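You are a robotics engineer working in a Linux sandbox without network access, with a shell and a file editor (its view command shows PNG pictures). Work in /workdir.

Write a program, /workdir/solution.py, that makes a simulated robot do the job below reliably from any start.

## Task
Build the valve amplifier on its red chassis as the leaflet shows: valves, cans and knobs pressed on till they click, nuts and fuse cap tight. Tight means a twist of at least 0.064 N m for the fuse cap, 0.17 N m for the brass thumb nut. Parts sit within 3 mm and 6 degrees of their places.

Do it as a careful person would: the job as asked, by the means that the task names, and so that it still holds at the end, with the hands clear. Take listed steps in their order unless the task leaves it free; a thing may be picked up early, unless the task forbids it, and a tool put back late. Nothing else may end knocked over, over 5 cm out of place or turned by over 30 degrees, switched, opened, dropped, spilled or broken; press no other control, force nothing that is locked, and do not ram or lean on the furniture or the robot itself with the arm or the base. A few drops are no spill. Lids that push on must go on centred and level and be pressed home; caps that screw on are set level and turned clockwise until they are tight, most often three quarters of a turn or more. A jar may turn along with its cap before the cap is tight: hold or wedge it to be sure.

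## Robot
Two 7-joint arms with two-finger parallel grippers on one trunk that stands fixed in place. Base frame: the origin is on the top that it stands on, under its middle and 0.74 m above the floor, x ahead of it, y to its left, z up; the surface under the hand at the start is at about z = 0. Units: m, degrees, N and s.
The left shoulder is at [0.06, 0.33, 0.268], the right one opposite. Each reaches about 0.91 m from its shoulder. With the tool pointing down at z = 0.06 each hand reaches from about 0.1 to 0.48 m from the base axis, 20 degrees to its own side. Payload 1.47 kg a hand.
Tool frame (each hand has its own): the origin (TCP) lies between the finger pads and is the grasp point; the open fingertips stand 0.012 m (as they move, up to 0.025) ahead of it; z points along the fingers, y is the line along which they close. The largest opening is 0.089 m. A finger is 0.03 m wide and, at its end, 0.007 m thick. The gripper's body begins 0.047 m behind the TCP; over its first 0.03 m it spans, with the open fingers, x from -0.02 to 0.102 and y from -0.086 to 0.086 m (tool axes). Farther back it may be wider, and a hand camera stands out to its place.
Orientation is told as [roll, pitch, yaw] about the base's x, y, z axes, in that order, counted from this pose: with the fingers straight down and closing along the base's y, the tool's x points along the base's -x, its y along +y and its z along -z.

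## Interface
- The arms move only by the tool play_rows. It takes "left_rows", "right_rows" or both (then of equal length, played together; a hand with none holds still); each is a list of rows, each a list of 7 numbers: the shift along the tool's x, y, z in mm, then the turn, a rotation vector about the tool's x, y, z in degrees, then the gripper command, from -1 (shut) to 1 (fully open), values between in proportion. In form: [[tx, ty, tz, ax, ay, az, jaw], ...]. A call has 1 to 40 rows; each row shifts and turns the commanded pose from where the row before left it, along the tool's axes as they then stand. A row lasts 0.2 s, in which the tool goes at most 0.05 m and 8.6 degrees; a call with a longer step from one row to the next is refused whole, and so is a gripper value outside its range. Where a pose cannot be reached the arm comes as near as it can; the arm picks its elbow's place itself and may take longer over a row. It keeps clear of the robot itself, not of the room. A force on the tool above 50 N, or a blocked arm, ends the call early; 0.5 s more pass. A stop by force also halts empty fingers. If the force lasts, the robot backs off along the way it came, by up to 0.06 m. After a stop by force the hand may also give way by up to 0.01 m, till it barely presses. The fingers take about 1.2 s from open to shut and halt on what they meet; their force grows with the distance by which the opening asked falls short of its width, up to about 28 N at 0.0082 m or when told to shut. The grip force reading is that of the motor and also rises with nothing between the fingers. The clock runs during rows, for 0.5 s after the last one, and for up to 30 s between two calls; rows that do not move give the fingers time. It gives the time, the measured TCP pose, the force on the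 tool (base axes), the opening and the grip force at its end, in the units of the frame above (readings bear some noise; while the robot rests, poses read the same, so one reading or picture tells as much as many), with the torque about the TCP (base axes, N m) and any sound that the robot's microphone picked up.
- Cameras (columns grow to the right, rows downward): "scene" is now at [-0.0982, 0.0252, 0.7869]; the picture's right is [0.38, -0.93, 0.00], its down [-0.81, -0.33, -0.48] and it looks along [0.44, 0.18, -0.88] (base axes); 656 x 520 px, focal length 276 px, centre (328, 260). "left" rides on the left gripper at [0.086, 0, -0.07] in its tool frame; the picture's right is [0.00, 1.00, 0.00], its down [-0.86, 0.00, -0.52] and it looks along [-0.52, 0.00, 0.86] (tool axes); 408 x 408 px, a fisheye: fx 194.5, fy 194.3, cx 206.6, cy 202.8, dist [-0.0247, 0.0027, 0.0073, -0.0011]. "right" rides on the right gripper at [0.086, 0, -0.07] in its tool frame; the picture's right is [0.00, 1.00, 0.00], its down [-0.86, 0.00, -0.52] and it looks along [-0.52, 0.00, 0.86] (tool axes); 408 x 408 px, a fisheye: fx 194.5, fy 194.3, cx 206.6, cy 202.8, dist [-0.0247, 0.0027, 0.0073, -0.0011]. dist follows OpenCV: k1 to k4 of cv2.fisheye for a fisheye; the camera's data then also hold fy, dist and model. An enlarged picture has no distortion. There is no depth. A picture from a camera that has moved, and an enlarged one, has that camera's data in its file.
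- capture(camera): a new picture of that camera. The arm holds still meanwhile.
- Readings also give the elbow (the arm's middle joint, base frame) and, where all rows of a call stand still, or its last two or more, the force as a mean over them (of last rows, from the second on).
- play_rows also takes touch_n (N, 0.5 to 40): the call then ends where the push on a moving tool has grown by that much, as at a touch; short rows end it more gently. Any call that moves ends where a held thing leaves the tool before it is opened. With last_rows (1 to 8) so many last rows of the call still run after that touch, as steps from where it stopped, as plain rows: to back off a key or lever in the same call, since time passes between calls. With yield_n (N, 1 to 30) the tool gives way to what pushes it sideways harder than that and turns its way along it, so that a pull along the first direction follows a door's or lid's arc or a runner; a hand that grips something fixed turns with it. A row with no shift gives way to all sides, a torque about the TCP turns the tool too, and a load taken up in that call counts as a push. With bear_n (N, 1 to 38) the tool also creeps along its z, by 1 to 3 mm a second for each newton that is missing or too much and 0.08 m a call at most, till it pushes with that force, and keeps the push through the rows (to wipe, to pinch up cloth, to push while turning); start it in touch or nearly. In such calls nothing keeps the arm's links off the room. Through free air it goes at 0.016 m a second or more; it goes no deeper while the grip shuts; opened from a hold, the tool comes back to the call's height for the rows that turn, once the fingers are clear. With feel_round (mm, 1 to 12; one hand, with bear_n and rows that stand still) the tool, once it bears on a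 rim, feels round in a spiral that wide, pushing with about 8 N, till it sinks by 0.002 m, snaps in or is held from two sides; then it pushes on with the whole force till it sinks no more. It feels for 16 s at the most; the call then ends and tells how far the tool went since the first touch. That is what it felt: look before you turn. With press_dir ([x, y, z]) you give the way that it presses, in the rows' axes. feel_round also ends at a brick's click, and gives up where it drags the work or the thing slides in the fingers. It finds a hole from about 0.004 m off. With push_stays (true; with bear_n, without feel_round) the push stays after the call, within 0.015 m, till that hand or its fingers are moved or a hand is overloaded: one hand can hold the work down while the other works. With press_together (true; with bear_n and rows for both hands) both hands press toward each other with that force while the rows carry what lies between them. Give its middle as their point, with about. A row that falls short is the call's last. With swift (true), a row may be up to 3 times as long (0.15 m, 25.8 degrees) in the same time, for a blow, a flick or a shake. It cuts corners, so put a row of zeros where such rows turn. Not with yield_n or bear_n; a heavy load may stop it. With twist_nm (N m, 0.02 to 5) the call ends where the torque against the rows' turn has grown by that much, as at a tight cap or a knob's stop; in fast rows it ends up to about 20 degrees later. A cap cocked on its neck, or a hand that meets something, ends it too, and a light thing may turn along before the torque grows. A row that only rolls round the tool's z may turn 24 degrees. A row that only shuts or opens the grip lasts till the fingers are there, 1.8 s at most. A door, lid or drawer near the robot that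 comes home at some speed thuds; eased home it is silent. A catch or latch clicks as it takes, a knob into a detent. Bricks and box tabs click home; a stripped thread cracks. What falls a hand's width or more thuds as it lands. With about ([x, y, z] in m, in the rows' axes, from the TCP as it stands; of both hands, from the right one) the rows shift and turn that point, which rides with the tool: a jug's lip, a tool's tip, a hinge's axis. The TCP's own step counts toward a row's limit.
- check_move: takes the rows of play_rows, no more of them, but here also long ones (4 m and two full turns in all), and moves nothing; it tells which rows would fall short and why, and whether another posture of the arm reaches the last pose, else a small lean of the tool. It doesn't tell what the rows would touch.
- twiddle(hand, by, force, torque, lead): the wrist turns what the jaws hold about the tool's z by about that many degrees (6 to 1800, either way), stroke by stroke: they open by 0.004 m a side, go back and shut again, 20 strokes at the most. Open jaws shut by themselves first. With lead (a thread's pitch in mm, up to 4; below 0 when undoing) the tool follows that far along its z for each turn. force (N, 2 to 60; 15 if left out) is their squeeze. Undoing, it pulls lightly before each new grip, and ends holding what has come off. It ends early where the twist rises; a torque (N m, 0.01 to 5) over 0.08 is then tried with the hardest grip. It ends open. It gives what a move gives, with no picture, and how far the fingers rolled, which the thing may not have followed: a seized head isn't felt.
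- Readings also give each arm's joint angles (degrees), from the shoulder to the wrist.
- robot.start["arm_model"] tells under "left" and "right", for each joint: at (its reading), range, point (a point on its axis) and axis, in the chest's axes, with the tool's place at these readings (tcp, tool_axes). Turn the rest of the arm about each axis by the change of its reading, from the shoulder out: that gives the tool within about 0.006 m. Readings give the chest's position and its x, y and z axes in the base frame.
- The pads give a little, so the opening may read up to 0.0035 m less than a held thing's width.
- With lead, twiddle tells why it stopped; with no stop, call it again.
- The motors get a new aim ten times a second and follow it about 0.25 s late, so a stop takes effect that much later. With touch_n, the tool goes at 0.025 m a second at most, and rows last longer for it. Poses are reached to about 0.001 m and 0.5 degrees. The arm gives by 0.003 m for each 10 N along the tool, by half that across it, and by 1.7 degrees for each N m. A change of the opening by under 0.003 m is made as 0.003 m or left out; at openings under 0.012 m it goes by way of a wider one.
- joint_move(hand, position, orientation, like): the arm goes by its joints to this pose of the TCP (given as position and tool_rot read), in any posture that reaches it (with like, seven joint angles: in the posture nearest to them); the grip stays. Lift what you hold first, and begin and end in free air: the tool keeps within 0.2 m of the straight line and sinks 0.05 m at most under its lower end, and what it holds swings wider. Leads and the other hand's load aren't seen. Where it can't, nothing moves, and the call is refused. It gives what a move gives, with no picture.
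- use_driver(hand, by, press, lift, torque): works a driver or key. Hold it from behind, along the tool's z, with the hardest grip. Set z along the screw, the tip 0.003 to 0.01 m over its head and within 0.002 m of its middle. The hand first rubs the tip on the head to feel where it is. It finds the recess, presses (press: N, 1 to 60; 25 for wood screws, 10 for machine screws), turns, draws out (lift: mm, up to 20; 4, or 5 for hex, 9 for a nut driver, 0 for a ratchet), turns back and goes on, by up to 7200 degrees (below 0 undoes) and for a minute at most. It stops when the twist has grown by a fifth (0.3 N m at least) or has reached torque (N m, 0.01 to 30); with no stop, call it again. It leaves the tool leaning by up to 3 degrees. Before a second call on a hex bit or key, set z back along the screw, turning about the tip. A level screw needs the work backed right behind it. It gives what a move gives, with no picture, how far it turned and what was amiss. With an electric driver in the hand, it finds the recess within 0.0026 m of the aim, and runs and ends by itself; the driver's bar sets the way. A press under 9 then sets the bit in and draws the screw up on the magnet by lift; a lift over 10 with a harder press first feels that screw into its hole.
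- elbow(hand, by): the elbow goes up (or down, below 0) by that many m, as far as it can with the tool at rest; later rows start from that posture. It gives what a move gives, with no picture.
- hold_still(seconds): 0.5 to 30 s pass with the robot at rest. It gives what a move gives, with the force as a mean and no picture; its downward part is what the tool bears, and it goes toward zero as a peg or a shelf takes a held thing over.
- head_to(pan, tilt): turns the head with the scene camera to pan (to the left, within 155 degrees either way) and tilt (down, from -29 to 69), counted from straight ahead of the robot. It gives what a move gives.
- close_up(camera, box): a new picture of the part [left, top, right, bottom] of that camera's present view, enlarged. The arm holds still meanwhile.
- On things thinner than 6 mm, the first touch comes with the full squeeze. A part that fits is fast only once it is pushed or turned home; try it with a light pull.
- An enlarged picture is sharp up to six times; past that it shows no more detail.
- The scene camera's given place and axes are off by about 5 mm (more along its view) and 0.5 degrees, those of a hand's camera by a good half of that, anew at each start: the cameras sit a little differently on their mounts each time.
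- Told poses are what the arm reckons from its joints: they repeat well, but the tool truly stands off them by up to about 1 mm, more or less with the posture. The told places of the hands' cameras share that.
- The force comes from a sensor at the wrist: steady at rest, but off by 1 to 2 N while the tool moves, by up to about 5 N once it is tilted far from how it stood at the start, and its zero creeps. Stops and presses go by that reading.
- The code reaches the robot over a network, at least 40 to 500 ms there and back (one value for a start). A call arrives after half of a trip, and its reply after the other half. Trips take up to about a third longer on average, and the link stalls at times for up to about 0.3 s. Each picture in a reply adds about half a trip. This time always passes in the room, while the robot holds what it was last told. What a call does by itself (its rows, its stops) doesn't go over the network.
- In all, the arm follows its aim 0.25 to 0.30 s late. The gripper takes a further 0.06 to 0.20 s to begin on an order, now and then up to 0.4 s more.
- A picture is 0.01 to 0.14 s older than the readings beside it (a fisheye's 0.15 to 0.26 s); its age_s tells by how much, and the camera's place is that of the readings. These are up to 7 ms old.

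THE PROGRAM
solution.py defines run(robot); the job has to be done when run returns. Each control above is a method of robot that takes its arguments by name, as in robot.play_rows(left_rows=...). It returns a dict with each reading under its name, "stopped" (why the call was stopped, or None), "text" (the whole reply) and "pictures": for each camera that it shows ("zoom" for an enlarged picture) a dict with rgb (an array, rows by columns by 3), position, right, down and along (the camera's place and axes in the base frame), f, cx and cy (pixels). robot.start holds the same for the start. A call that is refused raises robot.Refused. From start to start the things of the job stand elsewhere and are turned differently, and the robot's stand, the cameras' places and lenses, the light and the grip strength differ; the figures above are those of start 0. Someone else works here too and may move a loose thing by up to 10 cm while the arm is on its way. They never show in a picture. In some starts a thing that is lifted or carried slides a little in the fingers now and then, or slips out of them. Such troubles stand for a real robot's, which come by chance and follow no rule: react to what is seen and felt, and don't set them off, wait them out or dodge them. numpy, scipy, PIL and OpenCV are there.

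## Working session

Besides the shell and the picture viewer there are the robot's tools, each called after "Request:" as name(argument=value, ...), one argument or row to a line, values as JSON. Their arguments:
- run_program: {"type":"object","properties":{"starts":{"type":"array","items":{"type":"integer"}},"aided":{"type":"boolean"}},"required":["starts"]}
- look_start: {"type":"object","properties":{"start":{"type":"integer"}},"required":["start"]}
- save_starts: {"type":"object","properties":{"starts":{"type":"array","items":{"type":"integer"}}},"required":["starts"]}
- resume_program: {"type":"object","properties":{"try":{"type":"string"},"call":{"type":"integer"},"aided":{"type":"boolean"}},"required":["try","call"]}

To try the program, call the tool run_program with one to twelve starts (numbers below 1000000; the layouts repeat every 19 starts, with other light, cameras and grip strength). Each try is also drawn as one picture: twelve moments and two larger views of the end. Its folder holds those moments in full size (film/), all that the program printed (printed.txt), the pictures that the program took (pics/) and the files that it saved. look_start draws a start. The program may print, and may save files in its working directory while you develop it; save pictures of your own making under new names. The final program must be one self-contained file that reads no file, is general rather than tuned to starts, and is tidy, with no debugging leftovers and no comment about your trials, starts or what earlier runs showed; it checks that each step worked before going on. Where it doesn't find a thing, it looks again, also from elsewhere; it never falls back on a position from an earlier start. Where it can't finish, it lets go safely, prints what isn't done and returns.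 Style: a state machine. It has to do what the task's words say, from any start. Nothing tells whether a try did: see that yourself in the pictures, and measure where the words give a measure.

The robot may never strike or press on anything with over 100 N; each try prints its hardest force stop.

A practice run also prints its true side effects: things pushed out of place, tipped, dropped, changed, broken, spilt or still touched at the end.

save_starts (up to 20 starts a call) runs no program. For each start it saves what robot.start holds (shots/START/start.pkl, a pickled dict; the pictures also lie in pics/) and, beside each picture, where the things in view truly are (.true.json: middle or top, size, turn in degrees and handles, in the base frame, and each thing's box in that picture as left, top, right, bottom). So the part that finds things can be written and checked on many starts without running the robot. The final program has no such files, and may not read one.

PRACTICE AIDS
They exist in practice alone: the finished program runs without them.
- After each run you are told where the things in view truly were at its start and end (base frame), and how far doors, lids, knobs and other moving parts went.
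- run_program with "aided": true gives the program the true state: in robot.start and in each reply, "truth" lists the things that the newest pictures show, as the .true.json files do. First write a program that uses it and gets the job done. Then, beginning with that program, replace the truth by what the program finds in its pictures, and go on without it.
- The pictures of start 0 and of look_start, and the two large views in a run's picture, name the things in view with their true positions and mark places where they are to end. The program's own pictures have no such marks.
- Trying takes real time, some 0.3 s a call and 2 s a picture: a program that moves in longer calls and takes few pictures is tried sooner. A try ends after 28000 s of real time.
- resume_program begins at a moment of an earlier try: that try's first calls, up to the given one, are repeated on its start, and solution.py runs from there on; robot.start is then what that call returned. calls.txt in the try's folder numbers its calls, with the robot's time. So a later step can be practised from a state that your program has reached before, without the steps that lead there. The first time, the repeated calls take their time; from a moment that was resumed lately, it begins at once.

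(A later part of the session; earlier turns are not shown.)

```bash
cd /workdir/dev/src; cat 00_head.py 10_robot.py
```

```text
"""Builds the valve amplifier in the order of its leaflet.

The hand cameras find the chassis and the loose parts. Each part is picked up, passed to the other
hand if it does not stand upright, felt into its place and pressed or screwed home.
Lengths are in metres, except in the tables marked mm; angles are in degrees.
"""
import itertools
from dataclasses import dataclass, field, replace
from functools import cached_property

import cv2
import numpy as np
from scipy.ndimage import map_coordinates
from scipy.optimize import least_squares
from scipy.spatial.transform import Rotation

MM = 1e-3
UP = np.array([0.0, 0.0, 1.0])
OTHER = {"left": "right", "right": "left"}


class Setback(Exception):
    """A step did not work out, and the state machine has to recover."""


# ---------------------------------------------------------------------------------------------- geometry

def unit(v):
    v = np.asarray(v, float)
    return v / np.maximum(np.linalg.norm(v, axis=-1, keepdims=True), 1e-12)


def rotation(vector):
    return Rotation.from_rotvec(vector, degrees=True).as_matrix()


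def rotation_vector(R):
    return Rotation.from_matrix(R).as_rotvec(degrees=True)


def heading(angle):
    angle = np.radians(angle)
    return np.stack([np.cos(angle), np.sin(angle), np.zeros_like(angle)], -1)


def bearing(v):
    return np.degrees(np.arctan2(v[..., 1], v[..., 0]))


def wrap(angle):
    return (angle + 180) % 360 - 180


def angle_between(a, b):
    return np.degrees(np.arccos(np.clip(np.sum(a * b, -1), -1, 1)))


def frame(z, x=None):
    """Axes with the given z, and with x as near as can be to the given one (by default a level one)."""
    z = unit(z)
    x = np.cross(UP, z) + [1e-6, 0, 0] if x is None else np.asarray(x, float)
    x = unit(x - np.sum(x * z, -1, keepdims=True) * z)
    return np.stack(np.broadcast_arrays(x, np.cross(z, x), z), -1)


def grid(*axes):
    """All combinations of the given values, one column for each."""
    return [a.ravel() for a in np.meshgrid(*axes, indexing="ij")]


@dataclass
class Solid:
    """A box, or a cylinder along its own z."""
    centre: np.ndarray
    axes: np.ndarray
    half: np.ndarray
    round: bool = False

    def distance(self, points):
        over = np.abs((points - self.centre) @ self.axes)
        if self.round:
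            over = np.stack([np.hypot(over[..., 0], over[..., 1]), over[..., 2]], -1) - self.half[1:]
        else:
            over = over - self.half
        return np.linalg.norm(np.maximum(over, 0), axis=-1) + np.minimum(over.max(-1), 0)

    def surface(self, step):
        """Points on its skin, about a step apart."""
        x, y, z = (np.linspace(-h, h, int(2 * h / step) + 2) for h in self.half)
        if self.round:
            angle, z = grid(np.linspace(0, 360, max(8, int(6.3 * self.half[0] / step)), endpoint=False), z)
            local = self.half[0] * heading(angle) + z[:, None] * UP
        else:
            local = np.stack(grid(x, y, z), 1)
            local = local[np.isclose(np.abs(local), self.half).any(1)]
        return local @ self.axes.T + self.centre


def box(centre, size, yaw=0.0):
    return Solid(np.array(centre, float), rotation(yaw * UP), np.array(size) / 2)


def rod(start, end, radius):
    start, end = np.array(start, float), np.array(end, float)
    half = np.array([radius, radius, np.linalg.norm(end - start) / 2])
    return Solid((start + end) / 2, frame(end - start), half, True)


def gaps(points, solids, limit):
    """For each row of points its least distance from the solids, up to the limit."""
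    least = np.full(len(points), limit)
    low, high = points.min(1), points.max(1)
    for solid in solids:
        reach = np.abs(solid.axes) @ solid.half + limit
        rows = np.flatnonzero(((low < solid.centre + reach) & (high > solid.centre - reach)).all(1))
        if len(rows):
            some = points[rows]
            row, column = np.nonzero(some[..., 2] < solid.centre[2] + reach[2])
            some = some[row, column]
            near = (np.abs(some - solid.centre) < reach).all(1)
            np.minimum.at(least, rows[row[near]], solid.distance(some[near]))
    return least


# ---------------------------------------------------------------------------------------------- the robot

FULL_OPENING = 0.0887
PAD_WIDTH, PAD_LENGTH = 0.030, 0.037
PARK = {"left": (45, 0.40, 0.28), "right": (-20, 0.36, 0.28)}   # bearing and distance from the shoulder, height


def tip_depth(opening):
    """How far the fingertips stand ahead of the TCP; the fingers swing on 55 mm links."""
    return np.sqrt(0.055 ** 2 - (opening / 2 - 0.009) ** 2) - 0.0299


def pointing_down(camera_bearing):
    return frame(-UP, heading(camera_bearing))


def finger_points(opening):
    """The skin of both fingers and their links, in tool axes."""
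    inner, tip = opening / 2 / MM, tip_depth(opening) / MM
    pieces = [box([0, inner + 3.5, tip - 18.5], [30, 7, 37]).surface(5),
              box([0, inner + 10, tip - 25], [15, 6, 32]).surface(7),
              box([0, inner + 11, tip - 52], [30, 14, 30]).surface(10)]
    elbow = min(inner + 52, 86)
    for a, b in (((inner + 15, tip - 40), (elbow, tip - 66)), ((elbow, tip - 68), (50, tip - 92))):
        pieces += [np.linspace([x, *a], [x, *b], 10) for x in (-8, 0, 8)]
    finger = np.vstack(pieces) * MM
    return np.vstack([finger, finger * [1, -1, 1]])


def body_points():
    """The skin of the gripper's body, its camera and the wrist, in tool axes."""
    pieces = []
    for z in np.arange(-46, -151, -8):
        share = (-46 - z) / 104
        ring = heading(np.arange(0, 360, 10.0))
        ring = np.sign(ring) * np.abs(ring) ** (0.6 + 0.3 * share)
        pieces.append(ring * [26 + 11 * share, 51 - 7 * share ** 3, 0] + z * UP)
    pieces += [pieces[0] * [scale, scale, 1] for scale in (0.35, 0.7)]
    pieces += [rod([0, 0, -160], [0, 0, -285], 40).surface(16),
               box([-45, 0, -101], [26, 36, 38]).surface(9),
               Solid(np.array([89.0, 0, -82]), rotation([0, -31, 0]), np.array([14.0, 14, 12])).surface(8),
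               rod([33, 0, -120], [80, 0, -90], 6).surface(9)]
    return np.vstack(pieces) * MM


BODY_POINTS = body_points()


def hand_points(opening):
    return np.vstack([finger_points(opening), BODY_POINTS])


def placed(points, p, R):
    """Points given in tool axes, as they stand at each of the poses."""
    return (points @ np.swapaxes(R, -1, -2) + p[..., None, :]).astype(np.float32)


class Arm:
    """Kinematics of one arm, from the robot's own description of it."""

    def __init__(self, model, chest, chest_axes):
        chest_axes = np.array(chest_axes)
        self.at = np.array(model["at"])
        self.low, self.high = np.array(model["range"]).T
        self.points = np.array(model["point"]) @ chest_axes + chest
        self.axes = unit(np.array(model["axis"]) @ chest_axes)
        self.tcp = np.array(model["tcp"]) @ chest_axes + chest
        tool = np.array(model["tool_axes"]) @ chest_axes
        self.tool = frame(tool[2], tool[0])
        self.shoulder = self.points[1]
        self.foot = self.shoulder * [1, 1, 0]

    def forward(self, q):
        """For rows of joint angles: the tool's position and axes, and each joint's point and axis."""
        turn, shift = np.tile(np.eye(3), (len(q), 1, 1)), np.zeros((len(q), 3))
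        points, axes = [], []
        for j in range(7):
            points.append(turn @ self.points[j] + shift)
            axes.append(turn @ self.axes[j])
            turn = turn @ rotation(self.axes[j] * (q[:, j, None] - self.at[j]))
            shift = points[-1] - turn @ self.points[j]
        return turn @ self.tcp + shift, turn @ self.tool, np.stack(points, 1), np.stack(axes, 1)

    def solve(self, p, R):
        """For rows of poses: the elbow-up joint angles, and their ease (degrees left to the nearest limit)."""
        wrist = p - 0.27 * R[:, :, 2] - self.shoulder
        span = np.linalg.norm(wrist, axis=1)
        q = np.zeros((len(p), 7))
        q[:, 0] = np.sign(self.axes[0, 2]) * bearing(wrist)
        q[:, 1] = np.interp(span, [0.2, 0.45, 0.68], [-45, 0, 50])
        q[:, 3] = np.interp(span, [0.2, 0.45, 0.68], [160, 110, 35])
        q[:, 5] = 180 - q[:, 3] - q[:, 1]
        roll = np.einsum("ni,nij->nj", R[:, :, 0], self.forward(q)[1])
        q[:, 6] = bearing(roll) * np.sign(self.axes[6] @ self.tool[:, 2])
        free = [0, 1, 3, 4, 5, 6]
        for _ in range(16):
            at, turn, points, axes = self.forward(q)
            miss = np.c_[p - at, 0.2 * np.radians(rotation_vector(R @ np.swapaxes(turn, 1, 2)))]
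            J = np.concatenate([np.cross(axes, at[:, None] - points), 0.2 * axes], 2)[:, free]
            step = np.degrees(np.linalg.solve(J @ np.swapaxes(J, 1, 2) + 1e-4 * np.eye(6), J @ miss[..., None]))
            q[:, free] += step[..., 0] / np.maximum(1, np.abs(step).max(1) / 25)
        q[:, 6] = wrap(q[:, 6])
        low = np.maximum(self.low, [-110, -100, -90, 25, -140, 5, -160])
        high = np.minimum(self.high, [110, 100, 90, 180, 140, 170, 160])
        ease = np.minimum(q - low, high - q).min(1)
        return q, np.where(np.linalg.norm(miss, axis=1) < 0.0005, ease, -180)

    def column(self):
        return rod(self.foot, self.shoulder + 0.06 * UP, 0.072)

    def links(self, q):
        """The moving links at these joint angles, with the berth that the controller gives them."""
        tcp, _, points, axes = (a[0] for a in self.forward(np.array([q])))
        housing = rod(self.shoulder, self.shoulder + 0.135 * np.sign(self.axes[0, 2]) * axes[1], 0.066)
        return [housing] + [rod(a, b, 0.07) for a, b in itertools.pairwise([*points[[1, 3, 4, 6]], tcp])]


class Rig:
    """The robot's controls, told in poses of the base frame. All moves start from the measured pose."""

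    def __init__(self, robot):
        self.robot = robot
        self.reading = start = robot.start
        self.arms = {hand: Arm(start["arm_model"][hand], start["chest position"], start["chest axes"])
                     for hand in OTHER}
        self.jaws = {hand: self.opening(hand) for hand in OTHER}
        self.cameras = {hand: Camera(start["pictures"][hand], *self.pose(hand)) for hand in OTHER}

    def pose(self, hand):
        turn = Rotation.from_euler("xyz", self.reading[hand + "_tool_rot"], degrees=True).as_matrix()
        return np.array(self.reading[hand + "_position"]), turn * [-1, 1, -1]

    def opening(self, hand):
        return self.reading[hand + "_grip_width"]

    def force(self, hand):
        return np.array(self.reading[hand + "_ft_force"])

    def torque(self, hand):
        return np.array(self.reading[hand + "_wrist_torque"])

    def joints(self, hand):
        return np.array(self.reading[hand + "_joint angles"])

    def told(self, words):
        return words in self.reading["text"]

    def call(self, name, **arguments):
        try:
            reply = getattr(self.robot, name)(**arguments)
        except self.robot.Refused as refusal:
            raise Setback(f"{name} was refused: {refusal}") from refusal
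        if "left_position" in reply:
            self.reading = reply
        return reply

    def row(self, hand, shift=(0, 0, 0), turn=(0, 0, 0)):
        jaw = np.clip(2 * self.jaws[hand] / FULL_OPENING - 1, -1, 1)
        return [float(v) for v in (*np.divide(shift, MM), *turn, jaw)]

    def rows(self, hand, poses):
        return [self.row(hand, (p1 - p0) @ R0, rotation_vector(R0.T @ R1))
                for (p0, R0), (p1, R1) in itertools.pairwise([self.pose(hand), *poses])]

    def play(self, rows, **options):
        """Plays each hand's rows together; tells why they were stopped, if they were."""
        count = max(map(len, rows.values()))
        rows = {hand: some + [self.row(hand)] * (count - len(some)) for hand, some in rows.items()}
        for first in range(0, count, 40):
            self.call("play_rows", **{hand + "_rows": some[first:first + 40] for hand, some in rows.items()}, **options)
            if self.reading["stopped"]:
                break
        return self.reading["stopped"]

    def follow(self, paths, **options):
        return self.play({hand: self.rows(hand, poses) for hand, poses in paths.items()}, **options)

    def reaches(self, paths):
        """Asks the controller whether the hands can go through these poses without meeting the robot."""
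        count = max(map(len, paths.values()))
        keep = np.unique(np.linspace(count - 1, 0, min(count, 40)).round().astype(int))
        rows = {hand + "_rows": self.rows(hand, [poses[min(i, len(poses) - 1)] for i in keep])
                for hand, poses in paths.items()}
        return "fall short" not in self.call("check_move", **rows)["text"]

    def move(self, hand, p, R=None, step=0.03, **options):
        """Goes in a straight line; tells why it was stopped, if it was."""
        start = self.pose(hand)
        return self.follow({hand: line(start, (p, start[1] if R is None else R), step, 8)}, **options)

    def shift(self, hand, by, **options):
        return self.move(hand, self.pose(hand)[0] + by, **options)

    def grip(self, hand, opening):
        self.jaws[hand] = opening
        self.play({hand: [self.row(hand)]})
        return self.opening(hand)

    def photograph(self, hand, points):
        """An enlarged picture that takes in the points."""
        camera = self.cameras[hand]
        return self.call("close_up", camera=hand, box=camera.box_round(points, *self.pose(hand)))["pictures"]["zoom"]


def line(start, end, step, turn):
    """Poses from one to another in steps of at most the given length and angle."""
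    (p0, R0), (p1, R1) = start, end
    vector = rotation_vector(R1 @ R0.T)
    count = int(max(np.linalg.norm(p1 - p0) / step, np.linalg.norm(vector) / turn)) + 1
    return [(p0 + (p1 - p0) * k / count, rotation(vector * k / count) @ R0) for k in range(1, count + 1)]


class Camera:
    """A hand camera: its fisheye lens, its told place on the tool, and the error found in that place."""

    def __init__(self, picture, p, R):
        self.lens = np.array([[picture["f"], 0, picture["cx"]], [0, picture["fy"], picture["cy"]], [0, 0, 1]])
        self.distortion = np.array(picture["dist"], float)
        self.size = picture["rgb"].shape[0]
        self.place = (picture["position"] - p) @ R
        self.axes = R.T @ picture_axes(picture)
        self.error = np.zeros(6)

    def box_round(self, points, p, R):
        rays = ((points - p) @ R - self.place) @ self.axes
        rays[:, 2] = np.maximum(rays[:, 2], 0.01)
        pixels = cv2.fisheye.projectPoints(rays[None], np.zeros(3), np.zeros(3), self.lens, self.distortion)[0][0]
        pixels = np.clip(pixels, 0, self.size)
        half = max(np.ptp(pixels, axis=0).max(), self.size / 6) / 2
        middle = np.clip((pixels.min(0) + pixels.max(0)) / 2, half, self.size - half)
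        return [float(v) for v in np.clip([*(middle - half), *(middle + half)], 0, self.size)]


def picture_axes(picture):
    return frame(picture["along"], picture["right"])


def true_place(picture, error):
    axes = picture_axes(picture)
    return picture["position"] + axes @ error[:3], axes @ rotation(error[3:])


def project(picture, error, points):
    eye, axes = true_place(picture, error)
    rays = (points - eye) @ axes
    return picture["f"] * rays[..., :2] / np.maximum(rays[..., 2:], 1e-3) + [picture["cx"] - 0.5, picture["cy"] - 0.5]


def on_level(picture, error, pixel, z):
    """Where the ray through a pixel meets the given height."""
    eye, axes = true_place(picture, error)
    ray = axes @ np.r_[(pixel - [picture["cx"] - 0.5, picture["cy"] - 0.5]) / picture["f"], 1]
    return eye + ray * (z - eye[2]) / ray[2]
```

```bash
cd /workdir/dev/src; cat 20_chassis.py 30_parts.py
```

```text
# ---------------------------------------------------------------------------------------------- the chassis

# mm, in the chassis's own axes: x along the row of sockets, y toward the transformers, z up from the bench
DECK = 45
DIALS = [(-100, -57), (-45, -57), (10, -57)]
POSTS = [(-118, -5), (118, -5)]
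CHASSIS_SOLIDS = [("box", 0, 0, 0, DECK, 270, 170), ("box", -87, 55, DECK, 99, 72, 46), ("box", 87, 55, DECK, 99, 72, 46),
                  *[("rod", x, y, DECK, 135, 6) for x, y in POSTS], *[("rod", x, y, 135, 153, 3) for x, y in POSTS],
                  *[("rod", x, y, DECK, 60, 3) for x, y in DIALS], ("rod", 90, -58, DECK, 58, 7),
                  ("rod", 0, 55, DECK, 56, 16), ("rod", 25, -5, DECK, 56, 17), ("rod", 78, -5, DECK, 56, 17),
                  ("rod", -80, -5, DECK, 56, 12), ("rod", -35, -5, DECK, 56, 12)]


@dataclass
class Chassis:
    x: float
    y: float
    yaw: float

    def at(self, local):
        """Base-frame places of points given in the chassis's mm."""
        return np.asarray(local, float) * MM @ rotation(self.yaw * UP).T + [self.x, self.y, 0]

    def solids(self):
        return [box(self.at([x, y, (low + high) / 2]), np.array([*size, high - low]) * MM, self.yaw) if shape == "box"
                else rod(self.at([x, y, low]), self.at([x, y, high]), size[0] * MM)
                for shape, x, y, low, high, *size in CHASSIS_SOLIDS]

    def dial_strip(self):
        return self.at([[x, y, DECK] for x in (-135, 45) for y in (-92, -22)])


def lattice(xs, ys, z):
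    return np.stack(np.broadcast_arrays(xs[:, None], ys[None, :], z), -1).astype(float)


def resample(picture, error, points):
    """The picture's colours at a lattice of points, and how many pixels inside its frame each of them lies."""
    pixels = project(picture, error, points).astype(np.float32)
    inside = np.minimum(pixels, picture["rgb"].shape[0] - 1 - pixels).min(-1)
    colours = cv2.remap(picture["rgb"].astype(np.float32), pixels, None, cv2.INTER_CUBIC, borderMode=cv2.BORDER_REPLICATE)
    return np.maximum(colours, 0), inside


def blurred(image, sigma):
    return cv2.GaussianBlur(image.astype(np.float32), (0, 0), sigma)


def disc(radius):
    return cv2.getStructuringElement(cv2.MORPH_ELLIPSE, (2 * radius + 1, 2 * radius + 1))


def blobs(mask, closing, opening):
    """The connected patches of a mask as arrays of (row, column), largest first."""
    mask = cv2.morphologyEx(mask.astype(np.uint8), cv2.MORPH_OPEN, disc(opening))
    count, labels = cv2.connectedComponents(cv2.morphologyEx(mask, cv2.MORPH_CLOSE, disc(closing)))
    return sorted((np.argwhere(labels == k) for k in range(1, count)), key=len, reverse=True)


def rough_chassis(picture, error):
    """The two ways in which the chassis could stand to fill the big red patch in a wide picture."""
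    points = lattice(np.arange(0.0, 0.6, 0.002), np.arange(-0.2, 0.65, 0.002), (DECK - 5) * MM)
    colours, inside = resample(picture, error, points)
    red, green, blue = np.log(blurred(colours, 1) + 4).transpose(2, 0, 1)
    for patch in blobs((inside > 0) & (red - green > 0.22) & (red - 2 * green + blue > 0.1), 4, 2):
        (x, y), (length, width), yaw = cv2.minAreaRect(points[tuple(patch.T)][:, :2].astype(np.float32))
        if length < width:
            length, width, yaw = width, length, yaw + 90
        if 0.24 < length < 0.32 and 0.13 < width < 0.22:
            return [Chassis(x, y, yaw), Chassis(x, y, yaw + 180)]
    return []


def dial_pattern(step):
    """A filter for the eleven ticks that are printed round each knob's shaft."""
    span = np.arange(-72, 73) * step
    points = lattice(span, span, 0)[..., None, :]
    along, across = heading(90 + 28.0 * np.arange(-5, 6)), heading(28.0 * np.arange(-5, 6))
    ticks = np.exp(-((np.sum(points * along, -1) - 14.4) / 1.4) ** 4 - (np.sum(points * across, -1) / 0.5) ** 2).sum(-1)
    band = np.abs(np.linalg.norm(points[..., 0, :], axis=-1) - 14.4) < 2.6
    return ((ticks / ticks.sum() - band / band.sum())).astype(np.float32)


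DIAL_STEP = 0.25
DIAL_PATTERN = dial_pattern(DIAL_STEP)


def find_dials(picture, error, chassis, turns=(0,)):
    """The dials that show within 2 cm of where they are expected: {number: pixel}."""
    xs, ys = np.arange(-140, 50, DIAL_STEP), np.arange(-97, -17, DIAL_STEP)
    rows = [round((x - xs[0]) / DIAL_STEP) for x, _ in DIALS]
    best, found = 0, {}
    for turn in turns:
        points = replace(chassis, yaw=chassis.yaw + turn).at(lattice(xs, ys, DECK))
        colours, inside = resample(picture, error, points)
        light = np.log(blurred(colours[..., 1], 0.8) + 8)
        lines = np.tanh(cv2.morphologyEx(light, cv2.MORPH_TOPHAT, disc(4)) / 0.3) * (inside > 0)
        match = cv2.filter2D(lines.astype(np.float32), -1, DIAL_PATTERN, borderType=cv2.BORDER_CONSTANT)
        windows = [match[row - 90:row + 91] for row in rows]
        joint = sum(cv2.dilate(window, disc(4)) for window in windows)
        if joint.max() <= best:
            continue
        best, found = joint.max(), {}
        i, j = np.clip(np.unravel_index(joint.argmax(), joint.shape), 12, np.array(joint.shape) - 13)
        for number, window in enumerate(windows):
            near = window[i - 10:i + 11, j - 10:j + 11]
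            if near.max() > 0.15:
                weight = np.maximum(near - 0.7 * near.max(), 0)[..., None]
                row = rows[number] - 90 + i
                centre = (points[row - 10:row + 11, j - 10:j + 11] * weight).sum((0, 1)) / weight.sum()
                found[number] = project(picture, error, centre)
    return found


def fit_chassis(chassis, sightings, cameras, calibrate):
    """The chassis pose that explains the sightings (hand, picture, dials), and the worst miss in metres.
    With calibrate, the errors in the hand cameras' places are solved for along with it."""
    hands = sorted({hand for hand, _, _ in sightings}) if calibrate else []
    spread = np.array([0.003, 0.003, 0.005, 0.25, 0.25, 0.2])

    def errors_of(values):
        return {hand: camera.error for hand, camera in cameras.items()} | dict(zip(hands, values[3:].reshape(-1, 6) * spread))

    def misses(values):
        errors, guess = errors_of(values), Chassis(*values[:3])
        return [np.array([on_level(picture, errors[hand], pixel, DECK * MM) - guess.at([*DIALS[number], DECK])
                          for number, pixel in dials.items()])[:, :2] for hand, picture, dials in sightings if dials]

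    def residuals(values):
        """The arm's own error shifts a whole picture, so that the shape in it counts for more than its place."""
        weighted = [np.r_[miss.mean(0) / 0.0005, (miss - miss.mean(0)).ravel() / 0.00015] for miss in misses(values)]
        return np.concatenate([*weighted, values[3:], [(values[2] - chassis.yaw) / 5]])

    values = least_squares(residuals, np.r_[chassis.x, chassis.y, chassis.yaw, np.zeros(6 * len(hands))], x_scale="jac").x
    for hand, error in errors_of(values).items():
        cameras[hand].error = error
    return Chassis(*values[:3]), np.abs(np.vstack(misses(values))).max()


# ---------------------------------------------------------------------------------------------- the parts

# ranges of brightness, yellowness and redness (see tones), counted from those of the wooden bench top
COLOURS = {"wood": ((-0.9, 9), (-0.15, 0.17), (-0.16, 0.09)), "mat": ((-1.6, 0.2), (-9, -0.46), (-0.3, 0.03)),
           "green": ((-9, 9), (-9, 0.0), (-9, -0.33)), "dark": ((-9, -0.58), (-0.54, 0.7), (-0.3, 0.14)),
           "steel": ((-0.62, 9), (-0.47, -0.15), (-0.1, 0.1)), "cream": ((-0.35, 9), (-0.38, -0.1), (-0.12, 0.04)),
           "brown": ((-1.3, 9), (-0.3, 9), (0.1, 0.33)), "brass": ((-9, 9), (0.14, 9), (-9, -0.07))}
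COLOUR_RANGES = np.array(list(COLOURS.values()), np.float32)


@dataclass(frozen=True, eq=False)
class Kind:
    """A round part. Its profile runs from the middle of its foot to the middle of its top, each corner as
    (radius in mm, height in mm, colour of the face that ends there, whether the corner shows as a line)."""
    name: str
    colour: str
    profile: tuple
    rests: tuple = (0, 90)   # the tilts at which it may come to rest

    @cached_property
    def corners(self):
        corners = np.array([(0, 0)] + [corner[:2] for corner in self.profile]) * MM
        return corners - [0, corners[:, 1].max() / 2]

    @cached_property
    def radius(self):
        return self.corners[:, 0].max()

    @cached_property
    def length(self):
        return 2 * self.corners[:, 1].max()

    def radius_at(self, z):
        return np.interp(z, self.corners[:, 1] + 1e-7 * np.arange(len(self.corners)), self.corners[:, 0], -1, -1)

    def depth(self, axis):
        """How far it reaches below its centre with its axis so."""
        level, rise = np.hypot(axis[..., :1], axis[..., 1:2]), axis[..., 2:]
        return (self.corners[:, 0] * level - self.corners[:, 1] * rise).max(-1)

    def struck(self, points, direction):
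        """Whether rays from the points pass through it."""
        path = points[:, None] + np.arange(0.5 * MM, self.length + self.radius, 0.7 * MM)[:, None] * direction
        return (np.hypot(path[..., 0], path[..., 1]) < self.radius_at(path[..., 2]) - 0.25 * MM).any(1)

    def aspect(self, slant):
        """Even samples of the lines and faces that show to an eye in the x-z plane, at the slant from the axis:
        points on the lines, the ways across them, which of them are outline, points on faces, their colours."""
        eye = rotation([0, slant, 0]) @ UP
        ring = heading(np.arange(1.0, 360, 2))
        steps = np.diff(self.corners, axis=0)
        normals = [n * ring - m * UP for m, n in unit(steps)]
        lines, faces = [], []
        for k, (_, _, colour, sharp) in enumerate(self.profile):
            radius, z = np.linspace(*self.corners[k:k + 2], 2 * int(np.linalg.norm(steps[k]) / MM) + 3)[1::2].T
            length = np.linalg.norm(steps[k]) / len(z)
            points = radius[:, None, None] * ring + z[:, None, None] * UP
            facing = normals[k] @ eye
            if colour:
                area = radius[:, None] * length * np.maximum(facing, 0)
                faces.append(np.c_[area.ravel(), points.reshape(-1, 3), np.full(area.size, list(COLOURS).index(colour))])
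            for j in np.flatnonzero((facing * np.roll(facing, 1) < 0)):
                tangent = unit(steps[k, 0] * ring[j] + steps[k, 1] * UP) * length
                lines.append(np.c_[points[:, j], np.tile([*tangent, *normals[k][j]], (len(z), 1))])
            if k + 1 < len(steps):
                beyond, (radius, z) = normals[k + 1] @ eye, self.corners[k + 1]
                shows = (facing * beyond < 0) | (bool(sharp) & (np.maximum(facing, beyond) > 0))
                lines.append(np.c_[radius * ring + z * UP, np.cross(UP, ring) * radius * np.radians(2),
                                   normals[k] + normals[k + 1]][shows])
        points, tangents, outward = np.split(np.vstack(lines), 3, 1)
        across = np.cross(tangents, eye)
        chosen = spread_over(np.linalg.norm(across, axis=1) * ~self.struck(points, eye), 72)
        points, across = points[chosen], unit(across[chosen] * np.sum(across * outward, 1)[chosen, None])
        outline = ~self.struck(points + MM * across - self.radius * eye, eye) & ~self.struck(points + MM * across, -eye)
        faces = np.vstack(faces)
        faces = faces[spread_over(faces[:, 0], 401)]
        faces = faces[spread_over(~self.struck(faces[:, 1:4], eye), 48)]
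        return points, across, outline, faces[:, 1:4], faces[:, 4].astype(int)

    @cached_property
    def aspects(self):
        columns = [np.array(column) for column in zip(*(self.aspect(slant) for slant in np.arange(2, 181, 4)))]
        return [np.float32(column) if column.dtype == float else column for column in columns]


def spread_over(weights, count):
    """Indices of that many samples, spread evenly by weight."""
    return np.searchsorted(np.cumsum(weights), (np.arange(count) + 0.5) / count * np.sum(weights))


def valve(name, base, base_radius, glass_radius, length):
    return Kind(name, "dark", ((10, 0, "steel", 0), (10, 12, "steel", 0), (base_radius, 12, base, 1), (base_radius, 28.5, base, 1),
                       (glass_radius, 28.5, base, 0), (glass_radius, length - 13, "dark", 0),
                       (0.7 * glass_radius, length - 5, "dark", 0), (0, length, "dark", 0)))


RECTIFIER = valve("rectifier", "brown", 15, 13.9, 71)
POWER_VALVE = valve("power valve", "dark", 16, 14.8, 83)
SMALL_VALVE = Kind("small valve", "dark", ((6.7, 0, "steel", 0), (6.7, 8, "steel", 0), (10.5, 8, "dark", 1), (10.5, 45, "dark", 0),
                                   (7, 52, "dark", 0), (0, 56, "dark", 0)))
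CAN = Kind("screening can", "steel", ((12.5, 0, None, 1), (14.2, 0, None, 1), (14.2, 63, "steel", 1), (5.5, 63, None, 1),
                             (0, 63, None, 0)))
CAP = Kind("fuse cap", "dark", ((7, 0, "dark", 1), (11, 0, "dark", 1), (11, 12, "dark", 0), (11.5, 12.5, "dark", 0),
                        (11.5, 32, "dark", 1), (0, 32, "dark", 0)), (0, 90, 180))
KNOB = Kind("knob", "cream", ((3.3, 0, "dark", 1), (11.5, 0, "cream", 1), (11.5, 12, "cream", 0), (10.3, 19, "cream", 1),
                     (8.3, 19, "cream", 1), (0, 19, "steel", 0)), (0, 30, 90, 180))
NUT = Kind("thumb nut", "brass", ((3, 0, "dark", 1), (6, 0, "brass", 1), (6, 4, "brass", 0), (12, 4, "brass", 1),
                         (12, 14, "brass", 1), (3, 14, "brass", 1), (0, 14, "dark", 0)), (0, 25, 50, 90, 180))


@dataclass(eq=False)
class Part:
    kind: Kind
    centre: np.ndarray
    axis: np.ndarray   # from its foot to its top
    score: float = 0.0

    def solids(self):
        corners = self.kind.corners
        return [rod(self.centre + low * self.axis, self.centre + high * self.axis, max(a, b))
                for (a, low), (b, high) in itertools.pairwise(corners) if high - low > MM]

    def skin(self, step=0.005):
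        return np.vstack([solid.surface(step) for solid in self.solids()])
```

```bash
cd /workdir/dev/src; cat 35_vision.py 50_motion.py; cd ..; cat lib.py t_survey.py wrap.py
```

```text
# ---------------------------------------------------------------------------------------------- seeing

WOOD_TONES = np.array([5.05, 0.43, 0.0])


def tones(colours):
    """Brightness, yellowness, and redness beside the run from blue to yellow, all as logarithms."""
    red, green, blue = np.moveaxis(np.log(colours + 4), -1, 0)
    return np.stack([green, green - blue, red - green - 0.55 * (green - blue)], -1)


def likeness(values, colour):
    """From 0 to 1, how well tones fit a colour, given by its name or by its numbers in the table."""
    ranges = COLOUR_RANGES[list(COLOURS).index(colour) if isinstance(colour, str) else colour]
    inside = np.minimum(values - ranges[..., 0], ranges[..., 1] - values) * np.float32([3, 10, 14])
    return np.clip(np.minimum(np.minimum(inside[..., 0], inside[..., 1]), inside[..., 2]) + 0.5, 0, 1)


class View:
    """Pictures taken from one place, laid together on the plane of the bench top."""

    def __init__(self, pictures, error, middle, half, step):
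        self.eye, self.step = true_place(pictures[0], error)[0], step
        self.corner = np.array(middle[:2]) - half
        span = step * np.arange(2 * half / step)
        points = lattice(self.corner[0] + span, self.corner[1] + span, 0.0)
        colours, depth = np.zeros(points.shape, np.float32), np.full(points.shape[:2], -np.inf)
        for picture in pictures:
            new, inside = resample(picture, error, points)
            both = (inside > 0) & (depth > 0)
            if both.sum() > 500:
                new *= colours[both].sum() / new[both].sum()
            colours[inside > depth] = new[inside > depth]
            depth = np.maximum(depth, inside)
        self.colours = colours
        self.seen = (depth > 1).astype(np.uint8)
        self.levels = {}
        self.wood = self.wood_tones()

    def wood_tones(self):
        """The tones of the bench top in this light, judged from what shows of it and of the mats."""
        values = tones(blurred(self.colours, 2))[::4, ::4][self.seen[::4, ::4] > 0]
        values = np.vstack([values, values + [0.25, 0.56, 0.08]])
        values = values[(np.abs(values - WOOD_TONES) < [0.6, 0.13, 0.08]).all(1)]
        return np.float32(np.median(np.vstack([values, np.tile(WOOD_TONES, (50, 1))]), 0))

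    def pixels(self, points):
        """Where points show, as (column, row)."""
        eye, points = np.float32(self.eye), np.float32(points)
        drop = eye[2] / np.maximum(eye[2] - points[..., 2], 0.02) / np.float32(self.step)
        return np.stack([(points[..., k] - eye[k]) * drop + np.float32((eye[k] - self.corner[k]) / self.step)
                         for k in (1, 0)], -1)

    def hide(self, points):
        """Marks what lies behind the hull of the points as not seen."""
        hull = cv2.convexHull(np.clip(self.pixels(points), -2e4, 2e4).astype(np.int32))
        cv2.fillConvexPoly(self.seen, hull, 0)

    def line_field(self):
        """The strength and doubled direction of the edges, each counted against those round it."""
        values = tones(blurred(self.colours, max(0.8, 0.4 * MM / self.step)))
        du, dv = (cv2.Sobel(values, -1, *order, scale=MM / self.step / 8) * np.float32([1, 2, 2]) for order in ((1, 0), (0, 1)))
        uu, uv, vv = (du * du).sum(-1), (du * dv).sum(-1), (dv * dv).sum(-1)
        scale = np.sqrt((uu + vv + 1e-6) * (blurred(uu + vv, 2.5 * MM / self.step) + 0.004))
        return np.stack([uu - vv, 2 * uv], -1) / scale[..., None]

    def at_level(self, blur):
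        """The tones and the line field, softened."""
        if blur not in self.levels:
            sigma = blur / self.step
            self.levels[blur] = tones(blurred(self.colours, sigma)) - self.wood, blurred(self.line_field(), sigma)
        return self.levels[blur]


def sampled(image, pixels):
    return cv2.remap(image, pixels, None, cv2.INTER_LINEAR if image.dtype == np.float32 else cv2.INTER_NEAREST)


def agreement(kind, centres, axes, views, blur, parts=False):
    """For each pose of the kind, how well its lines and colours show in the views."""
    sums, weights = np.zeros((2, 3, len(centres)))
    for view in views:
        toward = unit(view.eye - centres)
        to_base = np.float32(np.swapaxes(frame(axes, toward + 1e-6), 1, 2))
        slant = (angle_between(axes, toward) / 4.001).astype(int)
        points, across, outline, faces, colours = (column[slant] for column in kind.aspects)
        points, beside, faces = (view.pixels(some @ to_base + np.float32(centres[:, None]))
                                 for some in (points, points + (2 * MM + blur) * across, faces))
        values, lines = view.at_level(blur)
        (u, v), (even, odd) = np.moveaxis(beside - points, -1, 0), np.moveaxis(sampled(lines, points), -1, 0)
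        for k, (value, weight) in enumerate((
                ((even * (u * u - v * v) + odd * 2 * u * v) / (u * u + v * v + 1e-6), sampled(view.seen, points)),
                (likeness(sampled(values, faces), colours), sampled(view.seen, faces)),
                (likeness(sampled(values, beside), kind.colour), sampled(view.seen, beside) * outline))):
            sums[k] += (value * weight).mean(1)
            weights[k] += weight.mean(1)
    if parts:
        return sums / (weights + 0.1)
    afloat = np.maximum(np.abs(centres[:, 2] - kind.depth(axes) - 0.0055) - 0.008, 0)
    return np.array([1, 1, -0.7]) @ (sums / (weights + 0.1)) - afloat / 0.02


def refine(kind, centres, axes, views, blur, rounds, rng):
    """Moves each pose uphill by trying others round it."""
    for k in range(rounds):
        size = 1.3 * blur * 0.5 ** (k / rounds)
        shifts, turns = (np.concatenate([some, -some], 1) for some in rng.normal(0, size, (2, len(centres), 24, 3)))
        tried_centres = centres[:, None] + shifts * [1, 1, 1.5]
        tried_axes = unit(axes[:, None] + turns * 2.5 / kind.length)
        scores = agreement(kind, tried_centres.reshape(-1, 3), tried_axes.reshape(-1, 3), views, blur).reshape(-1, 48)
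        weights = np.maximum(np.argsort(np.argsort(scores), 1) - 41, 0)[..., None] / 21
        centres, axes = (tried_centres * weights).sum(1), unit((tried_axes * weights).sum(1))
    return centres, axes, agreement(kind, centres, axes, views, blur)


def distinct(centres, axes, scores, count, apart):
    """The best poses, no two of them alike."""
    scores, chosen = scores.copy(), []
    while len(chosen) < count and np.isfinite(scores.max()):
        chosen.append(best := scores.argmax())
        near = np.linalg.norm(centres - centres[best], axis=1) < apart
        scores[near & (axes @ axes[best] > 0.85)] = -np.inf
        scores[near] -= 0.1
    return centres[chosen], axes[chosen]


def candidates(kind, views, middle, half, rng):
    """The likeliest poses of the kind in a square of the bench."""
    span = np.arange(-half, half, 0.002)
    spots = lattice(middle[0] + span, middle[1] + span, 0.018)
    seen = np.array([sampled(view.seen, view.pixels(spots)) for view in views])
    shows = [likeness(sampled(view.at_level(2 * MM)[0], view.pixels(spots)), kind.colour) for view in views]
    shows = (seen * shows).sum(0) / np.maximum(seen.sum(0), 1)
    weight = np.clip(blurred(shows, 2) - np.maximum(blurred(shows, 12), 0.2), 0, 0.3)
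    if weight.sum() < 0.2:
        return []
    count = int(np.clip(100 * weight.sum(), 2000, 20000))
    centres = spots.reshape(-1, 3)[spread_over(weight.ravel(), count)] + rng.normal(0, 2 * MM, (count, 3))
    tilts = np.radians(rng.choice([*kind.rests, 90], count))[:, None]
    axes = heading(rng.uniform(0, 360, count)) * np.sin(tilts) + UP * np.cos(tilts)
    centres[:, 2] = kind.depth(axes) + rng.choice([0, BOARD], count)
    scores = np.concatenate([agreement(kind, centres[k:k + 1000], axes[k:k + 1000], views, 2 * MM)
                             for k in range(0, count, 1000)])
    centres, axes = distinct(centres, axes, scores, 30, 0.012)
    centres, axes = distinct(*refine(kind, centres, axes, views, 2 * MM, 6, rng), 10, 0.008)
    centres, axes = distinct(*refine(kind, np.vstack([centres, centres]), np.vstack([axes, -axes]), views, MM, 10, rng), 12, 0.005)
    return [Part(kind, *found) for found in zip(*refine(kind, centres, axes, views, 0.5 * MM, 8, rng))]


BOARD = 0.009
# ---------------------------------------------------------------------------------------------- getting about

NO_POINTS = np.zeros((0, 3))


def stacked(poses):
    return np.array([p for p, _ in poses]), np.array([R for _, R in poses])


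class Mover:
    """Takes the hands from place to place, clear of everything that is known to stand on the bench."""

    def __init__(self, rig, bench):
        self.rig, self.bench = rig, bench
        self.load = {hand: NO_POINTS for hand in OTHER}   # the skin of what each hand holds, in tool axes

    def park_pose(self, hand):
        direction, distance, height = PARK[hand]
        return self.rig.arms[hand].foot + distance * heading(direction) + height * UP, pointing_down(direction)

    def parked(self, hand):
        return np.linalg.norm(self.rig.pose(hand)[0] - self.park_pose(hand)[0]) < 0.02

    def robot_solids(self, parked=None):
        """The head's column, the arms' columns, and the links of the arm that is to be parked."""
        solids = [rod([0, 0, 0], [-0.03, 0, 0.7], 0.055), *(arm.column() for arm in self.rig.arms.values())]
        if parked:
            arm = self.rig.arms[parked]
            q = self.rig.joints(parked) if self.parked(parked) else arm.solve(*stacked([self.park_pose(parked)]))[0][0]
            solids += arm.links(q)
        return solids

    def obstacles(self, hand, but=None):
        return self.bench.solids(but) + self.robot_solids(OTHER[hand])

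    def skin(self, hand):
        return np.vstack([hand_points(self.rig.jaws[hand]), self.load[hand]])

    def sweep(self, hand, start, end):
        """Poses from one to another by way of evenly turning joints, which keeps within the joints' limits."""
        arm = self.rig.arms[hand]
        q, ease = arm.solve(*stacked([start, end]))
        if ease.min() < -20:
            return None
        for count in range(1, 80):
            share = np.linspace(0, 1, count + 1)
            p, R = arm.forward(q[0] + share[:, None] * (q[1] - q[0]))[:2]
            p[:, 2] = np.maximum(p[:, 2], np.interp(share, [0, 1], p[[0, -1], 2]))
            turns = np.linalg.norm(rotation_vector(R[1:] @ np.swapaxes(R[:-1], 1, 2)), axis=1)
            if np.linalg.norm(np.diff(p, axis=0), axis=1).max() < 0.075 and turns.max() < 20:
                return [*zip(p[1:-1], R[1:-1]), end]
        return None

    def raised(self, hand, pose, points, height):
        """The pose lifted until all the points are above the height, and drawn in as far as reach demands."""
        p, R = pose
        arm = self.rig.arms[hand]
        lift = max(0.0, height - placed(points, p, R)[:, 2].min())
        options = p + lift * UP + np.linspace(0, lift, 8)[:, None] * unit((arm.foot - p) * [1, 1, 0])
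        ease = arm.solve(options, np.tile(R, (8, 1, 1)))[1]
        return options[np.argmax(ease > 0)], R

    def route(self, hand, goal, first=(), then=()):
        """A clear way to the goal (up, across and down, as low as the things on the bench allow), or None.
        First and then give straight legs to go before and after it, which the caller answers for."""
        start = first[-1] if first else self.rig.pose(hand)
        points, solids = self.skin(hand), self.bench.solids() + self.robot_solids()
        at_ends = room(points, *stacked([start, goal]), solids).min() - 0.002
        for height in (0.07, 0.12, 0.175, 0.22, 0.29):
            high_start, high_goal = self.raised(hand, start, points, height), self.raised(hand, goal, points, height)
            across = self.sweep(hand, high_start, high_goal)
            if across is None:
                continue
            level = [pose for a, b in itertools.pairwise([high_start, *across]) for pose in line(a, b, 0.02, 7)]
            upright = line(start, high_start, 0.015, 8) + line(high_goal, goal, 0.015, 8)
            if (room(points, *stacked(level), solids).min() >= (0.012 if height < 0.175 else min(0.012, at_ends))
                    and room(points, *stacked(upright), solids).min() >= min(0.003, at_ends)):
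                up = legs(start, [high_start], 0.05) if high_start[0][2] > start[0][2] else []
                down = [high_goal] + line(high_goal, goal, 0.05, 8) if high_goal[0][2] > goal[0][2] else []
                return legs(self.rig.pose(hand), first) + up + across + down + [goal] + legs(goal, then)
        return None

    def drive(self, paths):
        stopped = self.rig.follow(paths, swift=True)
        for hand, path in paths.items():
            p, R = self.rig.pose(hand)
            if stopped or np.linalg.norm(p - path[-1][0]) > 0.008 or np.abs(R - path[-1][1]).max() > 0.06:
                raise Setback(f"the {hand} hand did not get there: {stopped or 'out of reach'}")

    def parking(self, hand):
        """The way to the parking place as {hand: path}; nothing if the hand is there already."""
        if self.parked(hand):
            return {}
        path = self.route(hand, self.park_pose(hand))
        if path is None:
            raise Setback(f"no clear way to park the {hand} hand")
        return {hand: path}

    def go(self, hand, goal, first=(), then=(), later=()):
        """Takes a hand to its goal and the other one out of its way, if the arm can also do the later legs."""
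        path = self.route(hand, goal, first, then)
        if path is None:
            return False
        whole, aside = {hand: path + legs(path[-1], later)}, self.parking(OTHER[hand])
        if aside and not self.rig.reaches(whole | aside):
            self.drive(aside)
            aside = {}
        if not aside and not self.rig.reaches(whole):
            return False
        self.drive({hand: path} | aside)
        return True

    def look_from(self, hand, target, direction, offset, height):
        """Points the hand down with its camera at about the offset (tool x, y) from the target."""
        arm, camera = self.rig.arms[hand], self.rig.cameras[hand]
        turn, dx, dy = grid(np.arange(-180, 180, 20.0), *[np.arange(-0.12, 0.121, 0.04)] * 2)
        R = pointing_down(direction + turn)
        away = np.c_[offset[0] + dx, offset[1] + dy, np.full(len(dx), target[2] - height)]
        p = target + np.einsum("nij,nj->ni", R, away - camera.place)
        cost = np.abs(turn) / 60 + np.hypot(dx, dy) / 0.04 + shortfall(arm.solve(p, R)[1])
        cost[(angle_between(unit(-away), camera.axes[:, 2]) > 45) | (away[:, 0] > 0.7 * height)] = np.inf
        points, solids = self.skin(hand), self.obstacles(hand)
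        options = best_of(cost, p, R, lambda rows: np.where(room(points, p[rows], R[rows], solids, 0.03) > 0.025, 0, np.inf))
        if not any(self.go(hand, (p[i], R[i])) for i, _ in itertools.islice(options, 12)):
            raise Setback("found nowhere to look from")


def room(points, p, R, solids, limit=0.015):
    """For each pose, how much room the bench top and the solids leave round the points (tool axes)."""
    points = placed(points, p, R)
    return np.minimum(gaps(points, solids, limit), points[..., 2].min(1))


def best_of(cost, p, R, extra_cost, patience=3000):
    """Yields (index, total cost) of poses, best first. The extra cost, slow to work out, is only asked for
    where it can matter. A caller who asks for more did not like the last pose, so its likes are put back."""
    total, known = cost.astype(float), np.zeros(len(cost), bool)
    while len(total) and np.isfinite(total.min()):
        best = total.argmin()
        if known[best]:
            yield best, total[best]
            total += 0.7 * ((np.linalg.norm(p - p[best], axis=1) < 0.05) & (np.abs(R - R[best]).max((1, 2)) < 0.3))
            total[best] = np.inf
        elif known.sum() > patience:
            total[~known] = np.inf
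        else:
            rows = np.argsort(np.where(known, np.inf, total))[:60]
            rows = rows[~known[rows] & np.isfinite(total[rows])]
            total[rows] += extra_cost(rows)
            known[rows] = True


def legs(start, poses, step=0.03):
    """Straight, unhurried legs through the poses, with a halt at the end of each."""
    return [pose for a, b in itertools.pairwise([start, *poses]) for pose in line(a, b, step, 8) + [b]]


def shortfall(ease):
    """The cost of working near the limits of the joints."""
    return np.where(ease < 1, np.inf, np.maximum(0, 1 - ease / 12) ** 2)


import glob,pickle,json,sys,os,time
import numpy as np
def build(ns):
    src=''.join(open(f).read() for f in sorted(glob.glob('/workdir/dev/src/*.py')))
    open('/tmp/_sol.py','w').write(src)
    exec(compile(src,'/tmp/_sol.py','exec'),ns)
def logpath(S):
    return sorted(glob.glob(f'/workdir/runs/01[567]_start{S}/log.pkl'))[-1]
def loadlog(S): return pickle.load(open(logpath(S),'rb'))
def truth(S):
    th={}
    for f in glob.glob(f'/workdir/shots/{S%19}/pics/*.true.json'):
        for t in json.load(open(f))['things']: th[(t['name'],tuple(t['centre']))]=t
    return list(th.values())
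REG={'right':(0.25,-0.12),'left':(0.29,0.50)}
def survey_views(S,h,ns,step=0.0007):
    cal=pickle.load(open('/workdir/dev/cal.pkl','rb')); log=loadlog(S)
    return [ns['View']([l[2] for l in log if l[0]==f'sur{k}' and l[1]==h],cal[S][1][h],REG[h],0.22,step) for k in(0,1)]
def kind_of(name,ns):
    for k,v in {'rectifier':'RECTIFIER','power':'POWER_VALVE','small valve':'SMALL_VALVE','screening':'CAN','cap':'CAP','knob':'KNOB','nut':'NUT'}.items():
        if k in name and 'board' not in name: return ns[v]
def draw(view,part,ns,px=180,half=None,gain=1,text=''):
    import cv2
    k=part.kind; half=half or (k.length/2+0.012)
    c=view.pixels(part.centre); s=half/view.step*1.08; M=np.array([[0,-1,0],[-1,0,0]],float)*0
    sc=px/(2*s); M=np.array([[-sc,0,px/2+c[0]*sc],[0,-sc,px/2+c[1]*sc]])
    im=cv2.warpAffine(np.clip(view.colours*gain,0,255).astype(np.uint8),M,(px,px),flags=cv2.INTER_CUBIC)
    tw=ns['unit'](view.eye-part.centre); F=ns['frame'](part.axis,tw+1e-6); a=[col[int(ns['angle_between'](part.axis,tw)/4.001)] for col in k.aspects]
    for p,o in zip(view.pixels(a[0]@F.T+part.centre),a[2]):
        q=M@np.r_[p,1]; cv2.circle(im,(int(round(q[0]*16)),int(round(q[1]*16))),12,(255,0,0) if o else (0,255,0),-1,cv2.LINE_AA,4)
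    cv2.putText(im,text,(1,10),0,0.36,(255,0,255),1,cv2.LINE_AA)
    return im
def sheet(ims,name='m',width=1800):
    from PIL import Image
    n=width//ims[0].shape[1]//2*2; ims=list(ims)
    while len(ims)%n: ims.append(ims[0]*0)
    Image.fromarray(np.vstack([np.hstack(ims[i:i+n]) for i in range(0,len(ims),n)])).save(f'/workdir/pics/{name}.png')
import pickle
class Bench:
    chassis=None
    def solids(s,but=None):
        return [box([0.60,0.19,0.135],[0.28,0.46,0.27]),box([0.75,0,0.5],[0.3,3,1])]+(s.chassis.solids() if s.chassis else [box([.28,.22,.08],[.3,.3,.16])])
REG={'right':(0.04,0.46,-0.34,0.10),'left':(0.08,0.50,0.28,0.72)}
def run(robot):
    if not hasattr(robot,'Refused'): print('no Refused')
    rig=Rig(robot); bench=Bench(); mv=Mover(rig,bench); log=[]
    def shot(tag,h,pts):
        pic=rig.photograph(h,np.array(pts,float)); log.append((tag,h,pic,rig.pose(h),rig.joints(h))); return pic
    def say(tag,h): pickle.dump(log,open('log.pkl','wb'))
    mid=np.array([0.28,0.22,0])
    mv.look_from('right',mid,180,(0.12,0),0.46); say('wide','right')
    pic=shot('wide','right',[mid+[x,y,0.04] for x in(-.16,.26) for y in(-.19,.19)])
    gs=rough_chassis(pic,np.zeros(6))
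    found=[]
    for g in gs:
        pic=shot('dial0','right',g.dial_strip()); d=find_dials(pic,np.zeros(6),g,np.arange(-6,7,2))
        if len(d)==3: bench.chassis,e=fit_chassis(g,[('right',pic,d)],rig.cameras,False); found.append(('right',pic,d)); break
    if bench.chassis is None:
        pickle.dump(log,open('log.pkl','wb')); return
    for h in('right','left'):
        D=bench.chassis.at([-45,-57,DECK]); nat=bearing(D-rig.arms[h].foot)
        for turn,off,ht in((-100,(0.02,0),0.29),(0,(0.10,0),0.36),(100,(0.02,0),0.29)):
            mv.look_from(h,D,nat+turn,off,ht); say('cal',h)
            pic=shot('dial',h,bench.chassis.dial_strip()); d=find_dials(pic,np.zeros(6),bench.chassis); found.append((h,pic,d))
            shot('rings',h,bench.chassis.at([[x,y,56] for x in(-100,110) for y in(-70,75)]))
        x0,x1,y0,y1=REG[h]; C=np.array([(x0+x1)/2,(y0+y1)/2,0])
        for k,dirn in enumerate((0,180)):
            mv.look_from(h,C,dirn,(0.11,0),0.42); say('sur',h)
            for xs in((x0,C[0]+.01),(C[0]-.01,x1)):
                for ys in((y0,C[1]+.01),(C[1]-.01,y1)): shot(f'sur{k}',h,[[x,y,0] for x in xs for y in ys])
    c,e=fit_chassis(bench.chassis,found,rig.cameras,True)
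    print([len(f[2]) for f in found],np.round([c.x*1e3,c.y*1e3,wrap(c.yaw),e*1e3],2),[np.r_[k.error[:3]*1000,k.error[3:]].round(2) for k in rig.cameras.values()])
    pickle.dump(log,open('log.pkl','wb'))


# ---- development wrapper
import pickle as _pk, time as _tm, traceback as _tb
class _W:
    def __init__(s,robot):
        s._r=robot; s.start=robot.start; s.Refused=robot.Refused; s.n=0; s.f=open('log.txt','w'); s.t=0
    def note(s,*a): print(f'   [{s.n}]',*a,file=s.f,flush=True)
    def __getattr__(s,name):
        def f(**kw):
            try: r=getattr(s._r,name)(**kw)
            except s._r.Refused as e: s.note('REFUSED',name,e); raise
            s.n+=1
            hs=[h for h in('left','right') if h+'_rows' in kw or kw.get('hand')==h]
            a={k:(len(v) if k.endswith('rows') and not isinstance(v,int) else np.round(v,2).tolist() if not isinstance(v,(str,bool)) else v) for k,v in kw.items() if k!='box'}
            ex=[l[:330].split('; the commanded')[0] for l in r['text'].split('\n') if not l.startswith(('left_','right_','time','chest','head pan','left joints','right joints'))]
            o=''
            if 'left_position' in r:
                s.t=r['time']
                for h in hs: o+=f" {h[0].upper()} {(np.array(r[h+'_position'])*1000).round(1).tolist()} {r[h+'_tool_rot']} F{r[h+'_ft_force']} T{r[h+'_wrist_torque']} w{r[h+'_grip_width']*1000:.1f}/{r[h+'_grip_force']} q{np.round(r[h+'_joint angles']).astype(int).tolist()}"
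            print(s.n,f'{s.t:.1f}',name,' '.join(f'{k}={v}' for k,v in a.items()),o.replace(', ',','),*(ex if name!='close_up' else []),file=s.f,flush=True)
            return r
        return f
_run=run
def run(robot):
    global DEV
    DEV=_W(robot)
    try: _run(DEV)
    except Exception:
        print(_tb.format_exc()[-700:])
```

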